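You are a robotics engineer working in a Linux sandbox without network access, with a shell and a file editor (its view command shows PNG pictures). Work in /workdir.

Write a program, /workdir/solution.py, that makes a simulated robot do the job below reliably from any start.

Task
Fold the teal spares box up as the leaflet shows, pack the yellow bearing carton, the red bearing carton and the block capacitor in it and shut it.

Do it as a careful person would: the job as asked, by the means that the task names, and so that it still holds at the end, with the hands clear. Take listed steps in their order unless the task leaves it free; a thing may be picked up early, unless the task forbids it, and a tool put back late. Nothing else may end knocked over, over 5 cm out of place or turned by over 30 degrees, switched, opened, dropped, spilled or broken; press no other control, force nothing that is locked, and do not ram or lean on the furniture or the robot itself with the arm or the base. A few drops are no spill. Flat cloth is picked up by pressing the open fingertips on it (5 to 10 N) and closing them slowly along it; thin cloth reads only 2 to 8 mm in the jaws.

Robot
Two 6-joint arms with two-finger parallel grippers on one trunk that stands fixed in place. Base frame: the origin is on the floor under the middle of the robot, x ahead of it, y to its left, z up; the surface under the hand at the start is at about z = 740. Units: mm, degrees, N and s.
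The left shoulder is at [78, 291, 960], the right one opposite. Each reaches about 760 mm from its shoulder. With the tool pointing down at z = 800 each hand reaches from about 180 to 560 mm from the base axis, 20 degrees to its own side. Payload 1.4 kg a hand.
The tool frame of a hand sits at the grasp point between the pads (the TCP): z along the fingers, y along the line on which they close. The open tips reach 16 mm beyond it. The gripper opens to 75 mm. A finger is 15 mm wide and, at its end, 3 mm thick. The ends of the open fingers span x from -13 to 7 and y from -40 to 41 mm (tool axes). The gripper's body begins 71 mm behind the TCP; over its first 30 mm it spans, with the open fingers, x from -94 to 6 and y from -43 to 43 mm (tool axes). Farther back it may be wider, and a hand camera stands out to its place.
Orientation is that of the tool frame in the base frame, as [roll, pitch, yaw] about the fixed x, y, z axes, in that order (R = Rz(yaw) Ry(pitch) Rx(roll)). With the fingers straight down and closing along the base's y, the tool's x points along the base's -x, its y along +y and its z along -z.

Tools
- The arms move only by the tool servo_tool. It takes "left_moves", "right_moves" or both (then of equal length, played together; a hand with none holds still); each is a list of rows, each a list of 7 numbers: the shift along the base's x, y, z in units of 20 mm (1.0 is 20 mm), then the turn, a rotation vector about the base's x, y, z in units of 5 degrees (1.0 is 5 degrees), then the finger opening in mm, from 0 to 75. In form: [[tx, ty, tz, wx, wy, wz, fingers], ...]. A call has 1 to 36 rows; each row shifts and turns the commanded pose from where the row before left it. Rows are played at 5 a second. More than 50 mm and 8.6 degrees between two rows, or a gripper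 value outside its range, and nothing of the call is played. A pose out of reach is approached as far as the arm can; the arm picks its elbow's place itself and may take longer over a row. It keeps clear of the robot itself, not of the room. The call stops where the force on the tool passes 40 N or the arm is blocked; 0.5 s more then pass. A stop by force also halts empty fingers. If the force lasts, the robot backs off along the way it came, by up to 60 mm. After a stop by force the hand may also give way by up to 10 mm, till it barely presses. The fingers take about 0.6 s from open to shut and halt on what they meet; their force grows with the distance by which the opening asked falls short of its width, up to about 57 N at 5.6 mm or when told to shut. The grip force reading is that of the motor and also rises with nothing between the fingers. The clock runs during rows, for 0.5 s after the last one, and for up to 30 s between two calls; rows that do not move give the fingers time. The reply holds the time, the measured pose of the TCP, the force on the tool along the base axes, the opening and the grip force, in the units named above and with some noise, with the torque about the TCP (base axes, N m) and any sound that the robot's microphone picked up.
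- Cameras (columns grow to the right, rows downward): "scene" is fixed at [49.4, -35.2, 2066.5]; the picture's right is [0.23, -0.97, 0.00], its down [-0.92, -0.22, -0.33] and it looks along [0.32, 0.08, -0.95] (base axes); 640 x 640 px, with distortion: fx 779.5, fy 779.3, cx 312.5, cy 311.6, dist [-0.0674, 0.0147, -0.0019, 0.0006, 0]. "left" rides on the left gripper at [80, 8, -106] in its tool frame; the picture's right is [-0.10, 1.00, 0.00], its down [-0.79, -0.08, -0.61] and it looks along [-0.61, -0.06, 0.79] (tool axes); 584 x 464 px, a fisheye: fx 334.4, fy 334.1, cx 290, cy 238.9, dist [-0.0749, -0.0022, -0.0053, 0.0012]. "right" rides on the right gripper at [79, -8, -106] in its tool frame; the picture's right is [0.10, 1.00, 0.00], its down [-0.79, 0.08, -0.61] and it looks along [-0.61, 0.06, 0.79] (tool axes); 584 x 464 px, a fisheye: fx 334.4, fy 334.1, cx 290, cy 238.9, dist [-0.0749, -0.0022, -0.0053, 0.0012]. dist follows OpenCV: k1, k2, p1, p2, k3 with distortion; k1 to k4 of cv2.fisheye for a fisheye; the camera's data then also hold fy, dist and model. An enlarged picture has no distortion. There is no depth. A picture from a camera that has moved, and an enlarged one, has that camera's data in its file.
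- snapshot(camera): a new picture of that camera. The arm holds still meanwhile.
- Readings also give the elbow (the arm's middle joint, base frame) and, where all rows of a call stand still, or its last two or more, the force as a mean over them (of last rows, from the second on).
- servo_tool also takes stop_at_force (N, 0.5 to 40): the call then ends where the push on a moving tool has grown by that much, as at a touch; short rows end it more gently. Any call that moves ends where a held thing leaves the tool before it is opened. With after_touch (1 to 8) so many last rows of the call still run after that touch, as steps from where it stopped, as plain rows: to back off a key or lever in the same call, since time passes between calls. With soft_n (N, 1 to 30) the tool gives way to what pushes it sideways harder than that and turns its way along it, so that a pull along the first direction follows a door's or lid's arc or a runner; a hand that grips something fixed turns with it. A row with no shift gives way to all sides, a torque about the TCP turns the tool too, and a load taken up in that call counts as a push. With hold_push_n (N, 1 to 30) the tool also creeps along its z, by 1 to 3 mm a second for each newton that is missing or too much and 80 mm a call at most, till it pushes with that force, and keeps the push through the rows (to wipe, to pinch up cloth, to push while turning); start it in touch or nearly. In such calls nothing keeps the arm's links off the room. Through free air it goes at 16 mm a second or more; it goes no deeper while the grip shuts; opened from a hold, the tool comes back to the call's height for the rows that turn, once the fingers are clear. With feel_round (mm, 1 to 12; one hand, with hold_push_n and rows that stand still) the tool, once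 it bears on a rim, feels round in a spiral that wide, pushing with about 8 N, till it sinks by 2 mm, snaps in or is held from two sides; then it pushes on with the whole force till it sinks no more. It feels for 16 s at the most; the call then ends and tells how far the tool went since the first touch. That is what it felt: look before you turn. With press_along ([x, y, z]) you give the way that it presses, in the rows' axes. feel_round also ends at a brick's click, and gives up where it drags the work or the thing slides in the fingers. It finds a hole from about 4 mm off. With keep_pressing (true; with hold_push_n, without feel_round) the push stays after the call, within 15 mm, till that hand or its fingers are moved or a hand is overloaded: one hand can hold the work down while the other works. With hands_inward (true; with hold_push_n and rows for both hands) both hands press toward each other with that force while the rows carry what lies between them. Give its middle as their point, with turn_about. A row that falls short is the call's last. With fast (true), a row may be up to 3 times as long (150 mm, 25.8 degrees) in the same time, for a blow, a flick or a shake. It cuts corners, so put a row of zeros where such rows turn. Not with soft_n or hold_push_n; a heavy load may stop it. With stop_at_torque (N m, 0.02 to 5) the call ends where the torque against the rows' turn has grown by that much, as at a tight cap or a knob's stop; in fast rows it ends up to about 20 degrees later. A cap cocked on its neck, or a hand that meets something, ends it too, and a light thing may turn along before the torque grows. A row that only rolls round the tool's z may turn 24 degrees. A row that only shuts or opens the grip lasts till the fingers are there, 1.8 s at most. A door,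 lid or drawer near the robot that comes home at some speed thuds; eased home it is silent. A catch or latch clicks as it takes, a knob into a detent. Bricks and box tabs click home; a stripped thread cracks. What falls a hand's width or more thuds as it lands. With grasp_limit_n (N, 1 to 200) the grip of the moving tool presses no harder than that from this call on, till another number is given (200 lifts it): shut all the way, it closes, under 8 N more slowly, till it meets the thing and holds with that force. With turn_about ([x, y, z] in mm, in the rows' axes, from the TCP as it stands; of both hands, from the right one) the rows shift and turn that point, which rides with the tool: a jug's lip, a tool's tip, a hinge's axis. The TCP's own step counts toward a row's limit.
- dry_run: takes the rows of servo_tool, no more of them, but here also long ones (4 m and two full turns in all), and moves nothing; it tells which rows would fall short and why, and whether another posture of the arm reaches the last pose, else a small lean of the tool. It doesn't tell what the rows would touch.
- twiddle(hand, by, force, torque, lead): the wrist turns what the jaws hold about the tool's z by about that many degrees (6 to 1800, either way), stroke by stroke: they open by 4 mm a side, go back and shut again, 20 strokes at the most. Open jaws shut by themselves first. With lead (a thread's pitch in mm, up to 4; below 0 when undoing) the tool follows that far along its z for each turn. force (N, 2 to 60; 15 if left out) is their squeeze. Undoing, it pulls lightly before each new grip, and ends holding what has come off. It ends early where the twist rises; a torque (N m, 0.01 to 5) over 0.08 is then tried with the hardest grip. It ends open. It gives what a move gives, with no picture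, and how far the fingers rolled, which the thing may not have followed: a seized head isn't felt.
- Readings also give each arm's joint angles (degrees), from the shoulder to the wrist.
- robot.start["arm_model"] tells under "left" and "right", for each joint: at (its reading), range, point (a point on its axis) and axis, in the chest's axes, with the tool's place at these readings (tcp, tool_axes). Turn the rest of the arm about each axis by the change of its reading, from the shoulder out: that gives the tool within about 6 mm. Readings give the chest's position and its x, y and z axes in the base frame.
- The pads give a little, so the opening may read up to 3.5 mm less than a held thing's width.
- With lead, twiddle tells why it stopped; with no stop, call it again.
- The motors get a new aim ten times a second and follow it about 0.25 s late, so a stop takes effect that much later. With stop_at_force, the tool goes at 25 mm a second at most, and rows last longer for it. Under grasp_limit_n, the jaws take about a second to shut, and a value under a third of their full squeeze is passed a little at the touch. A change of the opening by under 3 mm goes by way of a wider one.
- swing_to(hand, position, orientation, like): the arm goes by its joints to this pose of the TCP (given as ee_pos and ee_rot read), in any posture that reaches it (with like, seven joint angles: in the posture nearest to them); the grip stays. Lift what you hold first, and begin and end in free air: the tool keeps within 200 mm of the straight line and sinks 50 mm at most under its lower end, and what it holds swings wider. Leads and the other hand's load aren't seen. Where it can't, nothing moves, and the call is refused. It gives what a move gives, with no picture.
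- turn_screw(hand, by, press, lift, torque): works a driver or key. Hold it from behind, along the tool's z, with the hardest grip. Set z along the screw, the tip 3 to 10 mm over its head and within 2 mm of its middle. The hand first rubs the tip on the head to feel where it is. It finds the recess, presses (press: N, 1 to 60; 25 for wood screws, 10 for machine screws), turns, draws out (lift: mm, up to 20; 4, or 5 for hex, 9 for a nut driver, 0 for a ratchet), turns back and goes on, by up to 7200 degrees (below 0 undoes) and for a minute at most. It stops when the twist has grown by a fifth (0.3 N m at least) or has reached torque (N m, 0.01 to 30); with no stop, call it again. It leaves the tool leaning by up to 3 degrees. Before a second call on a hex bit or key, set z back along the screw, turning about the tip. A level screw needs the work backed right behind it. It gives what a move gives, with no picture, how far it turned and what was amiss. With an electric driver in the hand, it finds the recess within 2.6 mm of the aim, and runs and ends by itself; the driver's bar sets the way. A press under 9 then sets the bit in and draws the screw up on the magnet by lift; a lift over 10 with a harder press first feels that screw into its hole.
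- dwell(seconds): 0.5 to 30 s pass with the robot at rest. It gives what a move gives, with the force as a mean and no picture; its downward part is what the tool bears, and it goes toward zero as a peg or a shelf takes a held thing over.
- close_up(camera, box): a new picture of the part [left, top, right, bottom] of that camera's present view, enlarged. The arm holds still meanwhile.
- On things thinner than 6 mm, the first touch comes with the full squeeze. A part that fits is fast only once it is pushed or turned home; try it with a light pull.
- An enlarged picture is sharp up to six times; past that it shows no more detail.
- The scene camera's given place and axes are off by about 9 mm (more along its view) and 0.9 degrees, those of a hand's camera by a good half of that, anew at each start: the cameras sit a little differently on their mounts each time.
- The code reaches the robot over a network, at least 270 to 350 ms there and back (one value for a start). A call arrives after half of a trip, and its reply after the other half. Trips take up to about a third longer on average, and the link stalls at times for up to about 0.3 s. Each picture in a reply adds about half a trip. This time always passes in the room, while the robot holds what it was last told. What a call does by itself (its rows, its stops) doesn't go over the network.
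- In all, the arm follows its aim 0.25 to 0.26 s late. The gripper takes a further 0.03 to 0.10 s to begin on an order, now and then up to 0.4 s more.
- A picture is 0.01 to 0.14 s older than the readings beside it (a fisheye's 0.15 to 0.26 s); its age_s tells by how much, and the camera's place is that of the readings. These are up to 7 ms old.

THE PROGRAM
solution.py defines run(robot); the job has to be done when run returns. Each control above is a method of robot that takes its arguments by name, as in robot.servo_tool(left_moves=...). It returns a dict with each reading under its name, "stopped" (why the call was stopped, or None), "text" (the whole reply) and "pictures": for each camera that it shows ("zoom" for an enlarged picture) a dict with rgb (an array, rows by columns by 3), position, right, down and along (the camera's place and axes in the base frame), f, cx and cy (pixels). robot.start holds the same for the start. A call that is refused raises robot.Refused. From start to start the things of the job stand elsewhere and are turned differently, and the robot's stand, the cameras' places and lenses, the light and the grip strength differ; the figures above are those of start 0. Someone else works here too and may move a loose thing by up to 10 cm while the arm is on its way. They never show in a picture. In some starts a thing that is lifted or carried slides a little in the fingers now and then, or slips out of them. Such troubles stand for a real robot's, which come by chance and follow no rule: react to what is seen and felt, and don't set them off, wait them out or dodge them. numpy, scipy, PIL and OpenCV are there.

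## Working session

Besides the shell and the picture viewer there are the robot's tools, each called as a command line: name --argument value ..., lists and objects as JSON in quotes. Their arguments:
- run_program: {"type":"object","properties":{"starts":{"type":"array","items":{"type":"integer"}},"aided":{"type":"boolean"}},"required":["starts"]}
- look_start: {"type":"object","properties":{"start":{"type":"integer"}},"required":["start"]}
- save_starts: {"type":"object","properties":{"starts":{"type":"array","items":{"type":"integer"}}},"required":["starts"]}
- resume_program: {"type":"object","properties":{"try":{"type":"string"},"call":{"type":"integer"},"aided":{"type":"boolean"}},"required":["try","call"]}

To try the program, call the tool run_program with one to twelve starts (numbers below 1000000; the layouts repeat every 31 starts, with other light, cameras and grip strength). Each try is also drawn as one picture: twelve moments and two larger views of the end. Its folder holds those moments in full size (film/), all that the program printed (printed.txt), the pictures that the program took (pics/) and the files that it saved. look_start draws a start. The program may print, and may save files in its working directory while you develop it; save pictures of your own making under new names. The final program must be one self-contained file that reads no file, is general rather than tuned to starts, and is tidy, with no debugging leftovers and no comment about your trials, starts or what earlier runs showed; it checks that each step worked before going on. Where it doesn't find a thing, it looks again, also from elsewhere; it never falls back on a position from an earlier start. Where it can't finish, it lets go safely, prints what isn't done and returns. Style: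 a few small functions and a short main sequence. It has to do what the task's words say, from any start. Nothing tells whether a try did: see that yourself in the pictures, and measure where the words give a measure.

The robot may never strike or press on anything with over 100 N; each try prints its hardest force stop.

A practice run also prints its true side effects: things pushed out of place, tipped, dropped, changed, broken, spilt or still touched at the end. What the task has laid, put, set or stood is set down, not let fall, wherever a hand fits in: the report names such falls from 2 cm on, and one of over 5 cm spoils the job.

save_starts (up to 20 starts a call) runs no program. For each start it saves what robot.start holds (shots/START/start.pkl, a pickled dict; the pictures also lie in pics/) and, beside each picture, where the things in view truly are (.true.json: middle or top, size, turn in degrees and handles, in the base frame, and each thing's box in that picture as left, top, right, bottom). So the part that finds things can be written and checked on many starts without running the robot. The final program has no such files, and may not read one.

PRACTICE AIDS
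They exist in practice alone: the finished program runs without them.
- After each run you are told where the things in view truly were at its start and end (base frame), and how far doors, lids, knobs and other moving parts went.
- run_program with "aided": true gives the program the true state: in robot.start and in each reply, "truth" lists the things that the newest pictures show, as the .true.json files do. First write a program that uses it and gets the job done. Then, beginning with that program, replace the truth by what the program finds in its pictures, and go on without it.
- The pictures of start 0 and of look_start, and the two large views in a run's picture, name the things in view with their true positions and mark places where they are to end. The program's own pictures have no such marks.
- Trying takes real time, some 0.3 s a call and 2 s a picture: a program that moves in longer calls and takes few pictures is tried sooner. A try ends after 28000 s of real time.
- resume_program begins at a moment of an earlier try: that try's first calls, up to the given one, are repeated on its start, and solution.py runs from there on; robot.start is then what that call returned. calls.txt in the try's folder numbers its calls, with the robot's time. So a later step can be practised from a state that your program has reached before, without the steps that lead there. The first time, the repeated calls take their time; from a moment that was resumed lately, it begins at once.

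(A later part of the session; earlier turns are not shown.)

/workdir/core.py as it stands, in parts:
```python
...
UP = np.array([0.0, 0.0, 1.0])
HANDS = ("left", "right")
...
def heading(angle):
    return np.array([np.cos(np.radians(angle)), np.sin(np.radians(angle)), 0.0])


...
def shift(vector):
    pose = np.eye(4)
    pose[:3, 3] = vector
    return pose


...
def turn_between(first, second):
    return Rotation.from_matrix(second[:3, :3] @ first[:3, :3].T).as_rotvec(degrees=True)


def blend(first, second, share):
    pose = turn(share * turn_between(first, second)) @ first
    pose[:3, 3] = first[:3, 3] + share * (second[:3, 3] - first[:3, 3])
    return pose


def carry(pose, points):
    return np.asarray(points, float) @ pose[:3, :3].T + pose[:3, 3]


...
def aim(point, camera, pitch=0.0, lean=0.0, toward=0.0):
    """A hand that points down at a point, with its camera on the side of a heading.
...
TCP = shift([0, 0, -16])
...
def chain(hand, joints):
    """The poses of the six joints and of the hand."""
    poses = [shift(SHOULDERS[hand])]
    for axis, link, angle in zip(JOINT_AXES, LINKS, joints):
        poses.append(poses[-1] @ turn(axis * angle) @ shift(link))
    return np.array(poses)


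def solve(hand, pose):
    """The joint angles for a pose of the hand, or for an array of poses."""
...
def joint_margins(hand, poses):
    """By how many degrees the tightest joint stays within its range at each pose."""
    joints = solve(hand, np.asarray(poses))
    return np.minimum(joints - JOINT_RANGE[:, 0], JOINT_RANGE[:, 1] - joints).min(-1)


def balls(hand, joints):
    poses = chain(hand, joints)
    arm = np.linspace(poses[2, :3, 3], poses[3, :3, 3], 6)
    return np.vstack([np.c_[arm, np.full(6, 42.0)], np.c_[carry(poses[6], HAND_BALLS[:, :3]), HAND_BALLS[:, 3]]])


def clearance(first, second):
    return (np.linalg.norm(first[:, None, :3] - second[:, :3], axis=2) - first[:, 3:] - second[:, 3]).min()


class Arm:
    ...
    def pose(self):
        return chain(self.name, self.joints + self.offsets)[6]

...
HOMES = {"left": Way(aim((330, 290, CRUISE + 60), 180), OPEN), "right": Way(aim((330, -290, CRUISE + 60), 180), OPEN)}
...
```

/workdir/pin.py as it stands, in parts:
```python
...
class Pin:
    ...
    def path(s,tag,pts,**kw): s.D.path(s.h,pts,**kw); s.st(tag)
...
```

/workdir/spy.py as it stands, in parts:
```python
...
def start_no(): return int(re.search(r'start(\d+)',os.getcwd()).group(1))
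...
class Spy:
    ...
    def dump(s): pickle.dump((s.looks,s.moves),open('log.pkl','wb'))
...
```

```bash
cd /workdir && cat runs/019_start51/out.txt | cut -c1-330; cat runs/019_start51/calls.txt | cut -c1-200 | sed -n 1,50p
```

```text
1 4s   . l[4 -5 46] e[4 -5 -9] w75 r[248 115 140] e[4 0 -5] w75 box(403,-59,0,-131,t0)   
2 4s mount left [-6.9 0.3 8.3] (0, 0)
3 4s look l first 138 0 [412.5 -55.7 -130.6] off [0.7 -0.1 -0.1 -0.8 -0.5 0.2] 
4 9s   . r[0 -2 52] e[0 -2 -3] w75 l[-208 -290 154] e[1 -2 9] w75 box(403,-59,0,-131,t0)   
5 9s mount right [-2.6 -7.6 -2.5] (0, 0)
6 9s look r first 111 0 [397.2 -68.3 -134.1] off [-2.6 -0.2 0.5 3.3 -0.5 -1.6] 
6 9s ===== find
7 16s   . l[-150 -40 38] e[0 5 -5] w0 r[93 101 44] e[1 1 1] w0 box(403,-59,0,-131,t0)   
8 16s look l  80 0 [396.4 -68.8 -132.5] off [-1.6 -0.6 0.7 -1.2 -0.6 -0.4] 
9 16s look r  96 0 [393.7 -72.3 -132.5] off [-2.3 -1.0 1.6 2.8 -0.6 -2.9] 
10 19s   . l[-148 -47 9] e[2 -2 -6] w0 r[93 99 15] e[1 -1 -0] w0 box(403,-59,0,-131,t0)   
11 21s   . l[-150 -48 3] e[0 -3 1] w0 F[0 0 -10] r[93 101 3] e[1 1 -0] w0 F[0 0 -10] box(403,-59,1,-131,t0)   
12 27s   . l[-210 -247 3] e[1 -15 0] w0 F[0 0 -10] r[-140 37 6] e[-9 -1 3] w0 F[0 0 -10] box(415,87,1,-91,t0)   
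13 29s   . l[-218 -243 53] e[-8 5 10] w0 r[-154 36 74] e[-14 -1 31] w0 box(415,87,1,-91,t0)   
14 29s look l  119 1 [418.5 73.5 -93.3] off [-2.2 0.4 -1.8 -0.0 -0.4 -0.4] 
15 33s   . l[-153 44 40] e[-3 -1 -2] w0 r[227 -5 35] e[2 -5 -7] w0 box(415,87,1,-91,t0)   
16 33s look l  78 0 [417.9 72.7 -93.6] off [-2.1 0.4 -1.9 0.1 -0.3 -0.2] 
17 33s look r  134 1 [411.1 71.4 -94.3] off [-2.7 -1.7 2.0 2.3 -0.9 -2.1] 
18 37s   . l[-152 43 14] e[-2 -2 -1] w0 r[225 -0 13] e[-0 -0 -2] w0 box(415,87,1,-91,t0)   
19 39s   . l[-152 44 5] e[-2 -1 2] w0 F[0 0 -10] r[224 3 6] e[-1 3 3] w0 F[0 0 -10] box(415,87,1,-91,t0)   
20 41s   . l[-179 28 5] e[-8 -3 3] w0 F[0 0 -10] r[195 29 7] e[-11 14 4] w0 F[0 0 -10] box(416,107,1,-87,t0)   
21 43s   . l[-184 38 56] e[-4 9 13] w0 r[187 39 60] e[-9 10 17] w0 box(416,107,1,-86,t0)   
22 43s look l  86 0 [413.7 93.6 -89.2] off [-2.4 -0.2 -0.8 -0.3 -0.3 0.2] 
22 43s ===== N
23 49s   . r[-3 -92 65] e[-3 0 5] w75 l[-26 21 65] e[4 1 1] w0 box(416,107,1,-86,t0)   
24 49s look l  137 0 [412.0 93.2 -89.4] off [-2.2 0.0 -0.6 -0.6 -0.5 0.4] 
25 52s   . l[-29 19 12] e[1 -1 1] w0 box(416,107,1,-86,t0)   
26 54s   . l[-30 19 3] e[-0 -1 0] w0 F[0 0 -24] box(416,107,0,-86,t0)   left hand out of reach, approached as far as the arm can: row 7 (row 7: the arm would meet the other arm; short by 15.0 mm and 2.0 degrees)
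27 54s look r  98 0 [409.2 91.0 -90.2] off [-3.1 -2.0 4.3 1.8 -0.8 -1.8] 
28 56s   . r[6 -91 58] e[6 1 51] w75 box(416,107,0,-86,t0)   right hand out of reach, approached as far as the arm can: row 1 (row 1: the arm would meet the other arm; short by 23.0 mm and 4.0 degrees)
29 58s   . r[31 -109 19] e[31 -17 18] w75 F[0 0 -10] box(416,107,0,-86,t0)   
30 60s   . r[22 -101 25] e[22 -12 23] w54 F[0 0 -10] box(416,107,0,-86,t0)   
31 63s   . r[36 -106 10] e[36 -19 -3] w12 F[0 0 -25] box(415,107,0,-86,t0)   
32 65s   . r[1 -83 68] e[1 5 34] w75 box(416,107,0,-86,t0)   right hand out of reach, approached as far as the arm can: row 6 (row 6: the arm would meet the other arm; short by 16.0 mm and 5.0 degrees)
33 66s   . r[2 -92 67] e[2 25 52] w28 box(416,107,0,-86,t0)   right hand out of reach, approached as far as the arm can: row 2 (row 2: the arm would meet the other arm; short by 10.0 mm and 6.0 degrees)
34 70s   . r[-8 -54 73] e[-8 57 67] w28 F[-0 8 -1] box(416,107,0,-86,t0)   right hand out of reach, approached as far as the arm can: row 10 (row 10: the arm would meet the other arm; short by 17.0 mm and 3.0 degrees)
35 71s   . r[-8 -54 73] e[-8 -22 48] w28 F[-0 2 -4] box(416,107,0,-86,t0)   right hand out of reach, approached as far as the arm can: row 1 (row 1: the arm would meet the other arm; short by 9.0 mm and 1.0 degrees)
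35 71s swept [-8.5 75.1] 96.7 4.4
36 72s   . r[5 -53 57] e[5 -21 32] w28 F[-0 4 -7] box(416,107,0,-86,t0)   
36 72s swept [-9.5 59.3] 99.6 8.4
37 73s   . r[13 -50 50] e[13 -18 25] w28 F[-0 6 -11] box(416,107,0,-86,t0)   
37 73s swept [-12.6 52.1] 104.2 12.4
38 74s   . r[19 -46 44] e[19 -14 19] w28 F[-0 8 -14] box(416,107,0,-86,t0)   
38 74s swept [-16.8 46.1] 111.2 16.4
39 76s   . r[30 -44 34] e[30 -12 9] w28 F[-0 10 -18] box(416,107,0,-86,t0)   
39 76s swept [-18.3 36.1] 118.8 20.4
40 77s   . r[39 -42 26] e[39 -11 1] w28 F[-0 12 -21] box(416,107,0,-86,t0)   
41 79s   . r[1 -56 71] e[1 29 4] w28 box(416,107,0,-86,t0)   right hand out of reach, approached as far as the arm can: row 5 (row 5: the arm would meet the other arm; short by 12.0 mm and 1.0 degrees)
42 82s   . l[-8 32 122] e[22 12 57] w0 box(416,107,0,-86,t0)   
43 82s look r  111 0 [410.5 92.0 -89.8] off [-2.9 -1.5 3.8 2.1 -0.6 -1.9] 
43 82s ===== right_side
44 89s   . l[-135 47 83] e[15 2 40] w0 r[217 34 32] e[-8 34 -11] w0 box(416,107,0,-86,t0)   
45 89s look l  102 0 [411.8 91.3 -89.9] off [-2.7 -0.0 -0.9 -0.4 -0.3 0.5] 
46 89s look r  151 2 [411.5 89.5 -89.7] off [-3.0 -2.2 4.3 1.7 -0.8 -1.8] 
47 92s   . l[-144 41 33] e[6 -4 18] w0 r[229 22 30] e[4 22 15] w0 box(416,107,0,-86,t0)   
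48 94s   . l[-147 30 4] e[3 -15 2] w0 F[0 0 -10] r[233 17 4] e[8 17 1] w0 F[0 0 -10] box(416,107,1,-86,t0)   
49 97s   . l[-144 -15 15] e[7 -14 13] w0 F[0 0 -10] r[237 -36 5] e[12 12 2] w0 F[0 0 -10] box(402,112,1,-85,t0)   
50 99s   . l[-134 -5 78] e[10 10 36] w0 r[240 -6 69] e[3 30 27] w0 box(402,112,1,-85,t0)   
51 99s look l lost 19 76 [365.0 90.0 -90.0] off [-2.8 -0.0 -0.8 -0.5 -0.3 0.5] 
51 99s look l  107 0 [398.3 95.0 -88.2] off [-2.8 -0.0 -0.9 -0.5 -0.2 0.5] 
52 104s   . l[-146 42 62] e[4 -3 20] w0 r[229 19 57] e[4 19 14] w0 box(402,112,1,-85,t0)   
53 104s look l  96 0 [398.0 95.5 -88.1] off [-2.9 -0.0 -0.8 -0.5 -0.2 0.4] 
54 104s look r  136 0 [398.6 96.3 -87.9] off [-3.0 -2.2 4.0 2.0 -0.8 -2.0] 
55 107s   . l[-148 39 24] e[2 -6 10] w0 r[227 11 28] e[2 11 13] w0 box(402,112,1,-85,t0)   
56 109s   . l[-149 33 4] e[1 -12 1] w0 F[0 0 -10] r[229 8 4] e[4 8 1] w0 F[0 0 -10] box(402,112,1,-85,t0)   
57 112s   . l[-141 -7 5] e[2 -23 2] w0 F[0 0 -10] r[247 -38 5] e[17 4 3] w0 F[0 0 -10] box(379,102,1,-84,t0)   
58 114s   . l[-134 2 68] e[7 9 26] w0 r[252 -12 70] e[5 26 27] w0 box(379,102,1,-84,t0)   
59 114s look l  97 0 [374.4 86.2 -87.2] off [-2.8 -0.0 -0.8 -0.5 -0.2 0.4] 
60 117s   . l[-148 42 53] e[2 -3 10] w0 r[229 15 58] e[4 15 15] w0 box(379,102,1,-84,t0)   
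61 117s look l  92 0 [374.6 86.6 -87.1] off [-2.8 -0.0 -0.8 -0.5 -0.2 0.4] 
62 117s look r  129 0 [374.6 87.1 -86.9] off [-3.1 -2.2 3.9 2.1 -0.9 -2.0] 
63 121s   . l[-150 41 20] e[0 -4 6] w0 r[228 8 20] e[3 8 5] w0 box(379,102,1,-84,t0)   
64 123s   . l[-151 37 4] e[-1 -8 1] w0 F[0 0 -10] r[230 6 4] e[5 6 1] w0 F[0 0 -10] box(379,102,1,-84,t0)   
65 125s   . l[-155 17 4] e[-4 -27 1] w0 F[0 0 -10] r[237 -29 5] e[16 -7 2] w0 F[0 0 -10] box(365,102,1,-84,t0)   
66 127s   . l[-151 28 62] e[4 12 20] w0 r[243 -9 62] e[6 20 19] w0 box(365,102,0,-84,t0)   
67 127s look l  101 0 [360.7 87.7 -87.1] off [-2.8 -0.1 -0.8 -0.5 -0.2 0.4] 
67 127s ===== F
68 133s   . l[4 89 57] e[4 -3 -3] w75 r[36 -4 18] e[6 16 -47] w0 box(365,102,0,-84,t0)   
69 133s look r  106 2 [363.1 89.5 -85.8] off [-2.8 0.1 0.6 3.8 -0.8 -3.2] 
70 136s   . r[30 -10 17] e[-0 10 6] w0 box(365,102,0,-84,t0)   
71 139s   . r[46 -19 12] e[16 1 9] w0 F[0 0 -24] box(356,80,1,-83,t0)  stopped in row 9 (right hand): the arm was blocked (hand on something outside); the commanded pose is now the measured one 
71 139s EXC 968, in with_hold
    cell.move(other, [holding(cell, hold, 0, force) for force in (0, 2, 6, HOLD_FORCE)], step=3.5)
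    ~~~~~~~~~^^^^^^^^^^^^^^^^^^^^^^^^^^^^^^^^^^^^^^^^^^^^^^^^^^^^^^^^^^^^^^^^^^^^^^^^^^^^^^^^^^^^^
  File "/workdir/core.py", line 606, in move
    self.play({hand: fine(self.arms[hand].way, ways, step) + ways[-1:] * wait}, grip)
    ~~~~~~~~~^^^^^^^^^^^^^^^^^^^^^^^^^^^^^^^^^^^^^^^^^^^^^^^^^^^^^^^^^^^^^^^^^^^^^^^^
  File "/workdir/core.py", line 602, in play
    raise Trouble("the move was stopped: " + reply["stopped"])
core.Trouble: the move was stopped: stopped in row 9 (right hand): the arm was blocked (hand on something outside); the commanded pose is now the measured one

72 139s film
1 3.9 s servo_tool
2 4.3 s close_up
3 4.9 s snapshot
4 9.4 s servo_tool
5 9.8 s close_up
6 10.4 s snapshot
7 15.7 s servo_tool
8 16.1 s snapshot
9 17.1 s snapshot
10 19.1 s servo_tool
11 21.2 s servo_tool
12 26.8 s servo_tool
13 28.7 s servo_tool
14 29.0 s snapshot
15 33.0 s servo_tool
16 33.4 s snapshot
17 34.4 s snapshot
18 36.6 s servo_tool
19 38.7 s servo_tool
20 41.0 s servo_tool
21 42.9 s servo_tool
22 43.3 s snapshot
23 49.1 s servo_tool
24 49.4 s snapshot
25 51.9 s servo_tool
26 54.2 s servo_tool
27 54.5 s snapshot
28 56.4 s servo_tool
29 58.5 s servo_tool
30 60.5 s servo_tool
31 63.2 s servo_tool
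32 65.3 s servo_tool
33 66.5 s servo_tool
34 69.5 s servo_tool
35 70.6 s servo_tool
36 71.9 s servo_tool
37 73.2 s servo_tool
38 74.5 s servo_tool
39 75.7 s servo_tool
40 77.0 s servo_tool
41 78.9 s servo_tool
42 81.8 s servo_tool
43 82.2 s snapshot
44 88.6 s servo_tool
45 89.0 s snapshot
46 90.0 s snapshot
47 92.3 s servo_tool
48 94.4 s servo_tool
49 97.3 s servo_tool
50 99.2 s servo_tool
```

View /workdir/runs/019_start51/film.png

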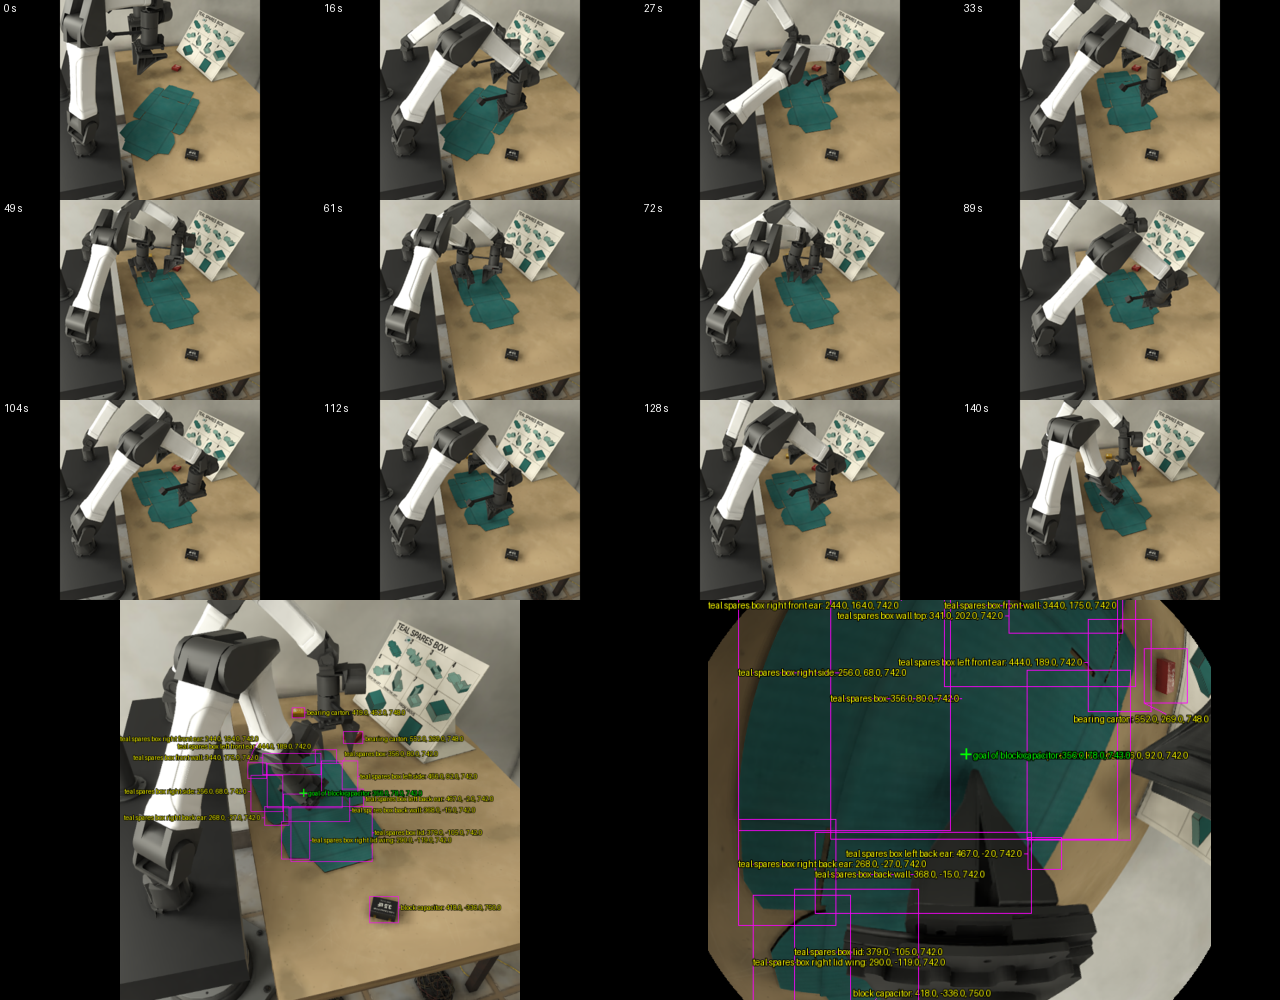

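```bash
cd /workdir && sed -n 1,32p runs/019_start20/out.txt | cut -c1-300; python3 - <<'E'
import pickle,numpy as np
np.set_printoptions(precision=1,suppress=True,linewidth=200)
for r in ('51',):
    looks,moves=pickle.load(open(f'runs/019_start{r}/log.pkl','rb'))
    for n,h,j,w,sl,sag,push,ad,ft in moves:
        if n<26: print(n,h[0],'q',j,'err',j-w,'sl',sl,'sag',sag,'F',push[:3])
E
```

```text
1 4s   . l[-0 -5 46] e[-0 -5 -9] w75 r[227 104 142] e[6 -0 -3] w75 box(403,-59,0,-131,t0)   
2 4s mount left [0.8 -0.5 1.0] (0, 0)
3 4s look l first 145 0 [407.2 -62.3 -131.2] off [-0.1 0.0 -0.3 -0.9 -0.5 0.1] 
4 9s   . r[-1 -2 52] e[-1 -2 -3] w75 l[-210 -291 152] e[4 -0 7] w75 box(403,-59,0,-131,t0)   
5 9s mount right [-3.3 -1.3 -0.2] (0, 0)
6 9s look r first 107 0 [395.6 -71.4 -134.1] off [-2.8 -0.4 0.8 3.5 -0.6 -1.9] 
6 9s ===== find
7 15s   . l[-148 -45 38] e[2 0 -4] w0 r[95 100 39] e[3 0 -4] w0 box(403,-59,0,-131,t0)   
8 15s look l  79 0 [394.9 -70.9 -133.3] off [-1.8 -0.7 0.7 -1.4 -0.4 0.3] 
9 15s look r  104 0 [393.8 -73.3 -133.1] off [-2.6 -1.0 1.5 3.2 -0.8 -2.6] 
10 19s   . l[-148 -45 13] e[2 0 -1] w0 r[92 99 15] e[0 -1 0] w0 box(403,-59,0,-131,t0)   
11 21s   . l[-149 -46 4] e[1 -1 1] w0 F[0 0 -10] r[92 100 3] e[-0 0 1] w0 F[0 0 -10] box(403,-59,1,-131,t0)   
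12 26s   . l[-208 -248 3] e[1 -13 0] w0 F[0 0 -10] r[-145 36 7] e[-14 0 4] w0 F[0 0 -10] box(413,95,1,-89,t0)   
13 28s   . l[-215 -242 55] e[-7 7 12] w0 r[-162 36 58] e[-17 0 16] w0 box(412,95,1,-89,t0)   right hand out of reach, approached as far as the arm can: row 5 (row 5: the arm can't take that pose from this posture; short by 7.0 mm and 0.0 degrees)
14 28s look l  131 1 [415.8 78.9 -91.7] off [-2.3 0.5 -2.0 -0.1 -0.2 0.4] 
15 33s   . l[-150 42 37] e[0 -3 -6] w0 r[238 -18 11] e[13 -18 -32] w0 box(413,93,1,-89,t0)   
16 33s look l  80 0 [415.5 78.0 -92.2] off [-2.2 0.6 -2.2 -0.0 -0.1 0.5] 
17 33s look r  121 0 [406.9 74.8 -93.1] off [-3.0 -2.4 2.6 2.0 -1.1 -1.7] 
18 37s   . l[-151 44 14] e[-1 -1 -0] w0 r[229 -2 10] e[4 -2 -4] w0 box(413,93,1,-89,t0)   
19 39s   . l[-152 44 4] e[-2 -1 1] w0 F[0 0 -10] r[229 -2 7] e[4 -2 5] w0 F[0 0 -10] box(413,93,1,-89,t0)   
20 41s   . l[-176 38 5] e[-8 -1 2] w0 F[0 0 -10] r[207 19 9] e[-2 5 6] w0 F[0 0 -10] box(417,112,1,-86,t0)   
21 43s   . l[-180 48 56] e[-4 10 13] w0 r[204 24 56] e[-3 5 13] w0 box(417,112,1,-86,t0)   
22 43s look l  93 0 [413.7 95.7 -89.2] off [-2.7 -0.1 -0.8 -0.5 -0.0 0.9] 
22 43s ===== N
23 48s   . l[-16 -72 90] e[-16 20 30] w75 r[84 7 96] e[84 -13 32] w0 box(417,112,1,-86,t0)   left hand out of reach, approached as far as the arm can: row 15 (row 15: the arm would meet the other arm; short by 8.0 mm and 4.0 degrees) right hand out of reach, approached as far as the arm can: 
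24 48s look r  108 0 [416.0 97.4 -89.4] off [-2.9 -1.8 3.5 2.0 -0.9 -1.3] 
25 50s   . r[89 -1 88] e[89 -21 76] w0 box(417,112,1,-86,t0)   right hand out of reach, approached as far as the arm can: row 1 (row 1: the arm would meet the other arm; short by 24.0 mm and 7.0 degrees)
26 53s   . r[127 -19 3] e[127 -39 0] w0 F[0 0 -24] box(417,112,1,-86,t0)   
27 53s look l  152 0 [412.7 98.5 -88.8] off [-2.1 -0.9 0.8 -1.2 -0.2 0.8] 
28 56s   . l[10 -68 67] e[10 24 60] w75 box(417,112,1,-86,t0)   
29 58s   . l[19 -75 59] e[19 17 58] w75 F[0 0 -10] box(417,112,1,-86,t0)   
30 60s   . l[18 -78 60] e[18 11 59] w70 F[0 0 -10] box(417,112,1,-86,t0)   
1 l q [-43.9  55.1  49.8  66.4   0.7   0.2] err [-0.3  0.1  1.8 -1.2  0.7  0.2] sl [-1.  1.  1. -1.  1.  1.] sag [0. 0. 0. 0. 0. 0.] F [0. 0. 0.]
1 r q [ 1.6 12.5 96.5 72.   0.6  1.5] err [-0.2  0.8  0.5 -0.2  0.6 -0.3] sl [-1.   1.   1.  -1.   0.1 -1. ] sag [0. 0. 0. 0. 0. 0.] F [0. 0. 0.]
4 r q [34.8 51.  56.8 70.8 -0.6 -0.3] err [ 0.1  0.   0.8 -0.8 -0.6 -0.3] sl [ 1.   1.   1.  -1.   0.1 -1. ] sag [0. 0. 0. 0. 0. 0.] F [0. 0. 0.]
4 l q [-2.5 11.  95.2 75.1  0.3 -2.5] err [ 0.  -0.8 -1.   2.1 -0.3 -0.5] sl [ 1. -1.  1.  1.  1.  1.] sag [0. 0. 0. 0. 0. 0.] F [0. 0. 0.]
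7 l q [-25.5  55.4  51.6  66.2   0.3 -28.4] err [-0.3  1.9 -2.3  0.8 -0.4 -0.3] sl [-1.  1.  1. -1.  1. -1.] sag [-0.   0.5  0.6 -1.3  0.2  0.3] F [0. 0. 0.]
7 r q [16.5 37.8 82.6 55.6  1.4 16.3] err [ 0.  -0.6  0.7 -0.5  0.8  0.8] sl [-1.  1.  1. -1.  1.  1.] sag [-0.  -0.  -0.5  0.5  0.4  0.2] F [0. 0. 0.]
10 l q [-25.6  56.1  57.6  60.2   0.9 -26.5] err [-0.2  0.2  0.9 -1.  -0.1  0.2] sl [-1.  1.  1. -1.  1.  0.] sag [ 0.2 -0.6  2.  -1.7  0.4  0.4] F [0. 0. 0.]
10 r q [15.9 42.  83.3 51.1  1.1 16.5] err [ 0.3 -0.4  0.7 -0.4  0.5  0.3] sl [-1.   1.   1.  -1.   1.   0.1] sag [-0.   0.4 -0.9  0.8 -0.1 -0.3] F [0. 0. 0.]
11 l q [-25.3  56.6  58.1  59.4   0.8 -26.5] err [ 0.  -0.5  0.8 -0.  -0.2  0.1] sl [-1.  1.  1. -1.  1.  0.] sag [ 0.2 -0.6  2.  -1.7  0.4  0.4] F [  0.   0. -10.]
11 r q [15.6 43.8 83.4 49.3  1.  16.4] err [-0.  -0.2  0.3 -0.2  0.4  0.1] sl [-1.   1.   1.  -1.   1.   0.1] sag [-0.   0.4 -0.9  0.8 -0.1 -0.3] F [  0.   0. -10.]
12 l q [ -7.5  35.  100.2  46.8  -1.3  -8.7] err [ 0.2 -1.4  2.6 -0.4 -1.9  0.3] sl [ 1.  -1.   1.  -1.  -0.2  1. ] sag [ 0.2 -0.6  2.  -1.7  0.4  0.4] F [ -0.  -0. -10.]
12 r q [33.3 70.6 30.1 60.2 -0.5 34.2] err [ 0.2  0.3 -1.1 -0.9 -0.5  0.3] sl [ 1.  1. -1.  1. -1.  1.] sag [-0.   0.4 -0.9  0.8 -0.1 -0.3] F [ -0.  -0. -10.]
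13 l q [-6.3 26.9 98.3 54.1 -0.3 -7.8] err [ 0.2 -1.5 -0.9  0.6 -0.9 -0.1] sl [ 1.  -1.  -1.   1.  -0.2  1. ] sag [ 0.2 -0.6  2.  -1.7  0.4  0.4] F [0. 0. 0.]
13 r q [33.8 70.1 16.1 72.5 -0.4 34.5] err [ 0.3 -2.2 -2.   0.3 -0.5  0.2] sl [ 1.  -1.  -1.   1.  -0.7  1. ] sag [-0.   0.4 -0.9  0.8 -0.1 -0.3] F [0. 0. 0.]
15 l q [-7.7 47.8 66.3 64.7 -0.7 -9.6] err [-0.1 -0.5  1.4 -1.2 -1.1 -0.2] sl [-1.   1.   1.  -1.  -0.8 -1. ] sag [ 0.2 -0.6  2.  -1.7  0.4  0.4] F [0. 0. 0.]
15 r q [24.  43.9 74.6 59.9  1.  24.1] err [ 0.2  1.6 -0.7  0.9  0.4  0.2] sl [-1.  1.  1. -1.  1. -1.] sag [-0.   0.4 -0.9  0.8 -0.1 -0.3] F [0. 0. 0.]
18 l q [ -8.   50.8  67.5  61.1  -0.3 -10.6] err [-0.1 -0.4  1.  -0.7 -0.6 -0.1] sl [-1.  1.  1. -1. -1. -1.] sag [ 0.2 -0.3  1.2 -1.   1.1  0.6] F [0. 0. 0.]
18 r q [24.1 44.2 80.6 52.5  1.  23.6] err [ 0.1  0.1  0.3 -0.5  0.1  0.1] sl [-0.2  1.   1.  -1.   1.  -0.2] sag [-0.2 -0.6 -0.5  0.3 -0.4 -0.4] F [0. 0. 0.]
19 l q [ -8.   51.9  67.7  59.7  -0.4 -10.7] err [-0.1 -0.6  0.7 -0.1 -0.7 -0.2] sl [-1.  1.  1. -1. -1. -1.] sag [ 0.2 -0.3  1.2 -1.   1.1  0.6] F [  0.   0. -10.]
19 r q [24.  44.8 81.4 50.1  1.  23.5] err [ 0.  -0.9  0.6 -0.9  0.1  0. ] sl [-0.2  1.   1.  -1.   1.  -0.2] sag [-0.2 -0.6 -0.5  0.3 -0.4 -0.4] F [  0.   0. -10.]
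20 l q [-4.9 49.8 71.8 59.3 -1.1 -8.1] err [ 0.5 -1.3  1.7 -0.7 -1.3 -0.1] sl [ 1.  -1.   1.  -0.4 -1.   1. ] sag [ 0.2 -0.3  1.2 -1.   1.1  0.6] F [ -0.  -0. -10.]
20 r q [25.9 49.5 71.8 52.9  1.1 25.1] err [ 0.5 -0.1 -1.5 -1.6  0.2  0.2] sl [ 1.  1. -1.  1.  1.  1.] sag [-0.2 -0.6 -0.5  0.3 -0.4 -0.4] F [ -0.  -0. -10.]
21 l q [-4.  45.4 67.  67.3 -0.3 -6.7] err [ 0.4 -0.8 -2.1  1.4 -0.6  0.3] sl [ 1. -1. -1.  1. -1.  1.] sag [ 0.2 -0.3  1.2 -1.   1.1  0.6] F [0. 0. 0.]
21 r q [26.3 47.2 62.6 64.8  1.  25.4] err [ 0.5 -1.5 -1.9  0.6  0.1  0.1] sl [ 1. -1. -1.  1.  1.  1.] sag [-0.2 -0.6 -0.5  0.3 -0.4 -0.4] F [0. 0. 0.]
23 r q [ 58.8  47.2  61.1  55.2  -7.8 -32.2] err [-0.5 -0.2 -0.8  0.6 -1.9 -0.7] sl [ 1.  1.  1. -1. -1. -1.] sag [-0.2 -0.6 -0.5  0.3 -0.4 -0.4] F [0. 0. 0.]
23 l q [-11.5  57.9  48.9  83.6  32.1  17.4] err [-0.1  0.5 -0.7 -0.   1.1 -0.3] sl [-1.  1.  1. -1.  1.  1.] sag [ 0.2 -0.3  1.2 -1.   1.1  0.6] F [0. 0. 0.]
25 l q [-11.6  62.2  52.8  75.8  31.8  17.5] err [ 0.1 -0.   0.2 -0.   0.6 -0.2] sl [-1.   1.   1.  -1.   1.   0.6] sag [ 0.3 -0.6  1.6 -1.   0.4  0.8] F [0. 0. 0.]
```

```bash
cd /workdir && cat > solution.py <<'E'
import sys; sys.path.insert(0,'/workdir')
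from spy import *
def row(a,b,w=0): return [*map(float,np.r_[(b-a)[:3,3]/20,turn_between(a,b)/5]),w]
def eul(p): return [float(x) for x in Rotation.from_matrix(p[:3,:3]).as_euler('xyz',degrees=True)]
def rnd(rng,hand,pt,maxlean=35):
    while True:
        P=aim(pt,rng.uniform(0,360),0,rng.uniform(0,maxlean),rng.uniform(0,360))
        if joint_margins(hand,P[None])[0]>8 and solve(hand,P)[2]>30: return P
        if rng.random()<.02: return None
def run(robot):
    V=start_no()//31; rng=np.random.default_rng(start_no()); out=[]
    cmd={}
    for h in HANDS:
        P=HOMES[h].pose@TCP; r=robot.swing_to(hand=h,position=[float(x) for x in P[:3,3]],orientation=eul(P)); cmd[h]=P
        out.append(('swing',h,r['text'],r.get('time')))
    if V<2:
        def go(goals,step):
            rows={}
            n=max(int(max(np.linalg.norm((goals[h]@TCP-cmd[h])[:3,3])/step,np.linalg.norm(turn_between(cmd[h],goals[h]@TCP))/7))+1 for h in HANDS)
            tr={}
            for h in HANDS:
                a=cmd[h]@np.linalg.inv(TCP); qa,qb=solve(h,a),solve(h,goals[h]); rows[h+'_moves']=[]; tr[h]=[qa]
                for s in np.arange(1,n+1)/n:
                    p=chain(h,qa+s*(qb-qa))[6]; p[:3,3]=blend(a,goals[h],s)[:3,3]
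                    rows[h+'_moves'].append(row(cmd[h],p@TCP)); cmd[h]=p@TCP; tr[h].append(solve(h,p))
            r=robot.servo_tool(**rows)
            out.append(('move',step,tr,{k:v for k,v in r.items() if k not in('pictures','truth')}))
            if r['stopped'] or 'short' in r['text']:
                for h in HANDS:
                    P=HOMES[h].pose@TCP; r=robot.swing_to(hand=h,position=[float(x) for x in P[:3,3]],orientation=eul(P)); cmd[h]=P
                    out.append(('swing',h,r['text'],r.get('time')))
                return False
            return True
        try:
          for k in range(16):
            g={}
            for h,s in (('left',1),('right',-1)):
                g[h]=None
                while g[h] is None:
                    g[h]=rnd(rng,h,(rng.uniform(300,450 if s>0 else 540),s*rng.uniform(150,300),830),25)
                    if g[h] is not None and (abs(solve(h,g[h])[5])>75 or s*carry(g[h],(80,0,-122))[1]<70): g[h]=None
            if not go(g,35): continue
            g={h:shift(UP*-30)@g[h] for h in g}
            if not go(g,12): continue
            g={h:shift(heading(rng.uniform(0,360))*10)@g[h] for h in g}
            if not go(g,4): continue
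            g={h:shift(UP*35)@g[h] for h in g}
            go(g,18)
        finally: pickle.dump(out,open('probe.pkl','wb'))
    else:
        def ok(h,a,b): return joint_margins(h,[blend(a,b,s) for s in np.linspace(0,1,9)]).min()>3
        try:
          while len(out)<260:
            pl=np.array([rng.uniform(300,500),rng.uniform(-60,200),rng.uniform(700,830)]); d=heading(rng.uniform(-180,0))+UP*rng.uniform(-.35,.35)
            A=rnd(rng,'left',pl); B=rnd(rng,'right',pl+d*130)
            if A is None or B is None: continue
            bl=balls('left',solve('left',A)); e=heading(rng.uniform(-130,-50))
            ss=np.arange(200,-120,-10.); cl=np.array([clearance(bl,balls('right',solve('right',shift(e*s)@B))) for s in ss])
            if cl[0]<90 or cl.min()>-10: continue
            s0=ss[np.argmax(cl<90)]; B0=shift(e*s0)@B; B1=shift(e*(s0-150))@B
            H={h:HOMES[h].pose for h in HANDS}; Bm=shift(e*(s0+60))@B
            if not(ok('left',H['left'],A) and ok('right',H['right'],Bm) and ok('right',Bm,B1)): continue
            z=[0]*6; wl,wr=[int(x) for x in rng.choice([0,0,30,75],2)]
            L=[row(cmd['left'],A@TCP,wl)]+[z+[wl]]*32
            R=[z+[wr],row(cmd['right'],Bm@TCP,wr),row(Bm@TCP,B0@TCP,wr)]+[[*map(float,-e*5/20),0,0,0,wr]]*30
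            try: r=robot.dry_run(left_moves=L,right_moves=R); out.append(('dry',A,B0,e,wl,wr,r['text'],{k:v for k,v in r.items() if k not in('pictures','truth','text')}))
            except robot.Refused as x: out.append(('ref',str(x)))
        finally: pickle.dump(out,open('probe.pkl','wb'))
E
```

```text
(no output)
```

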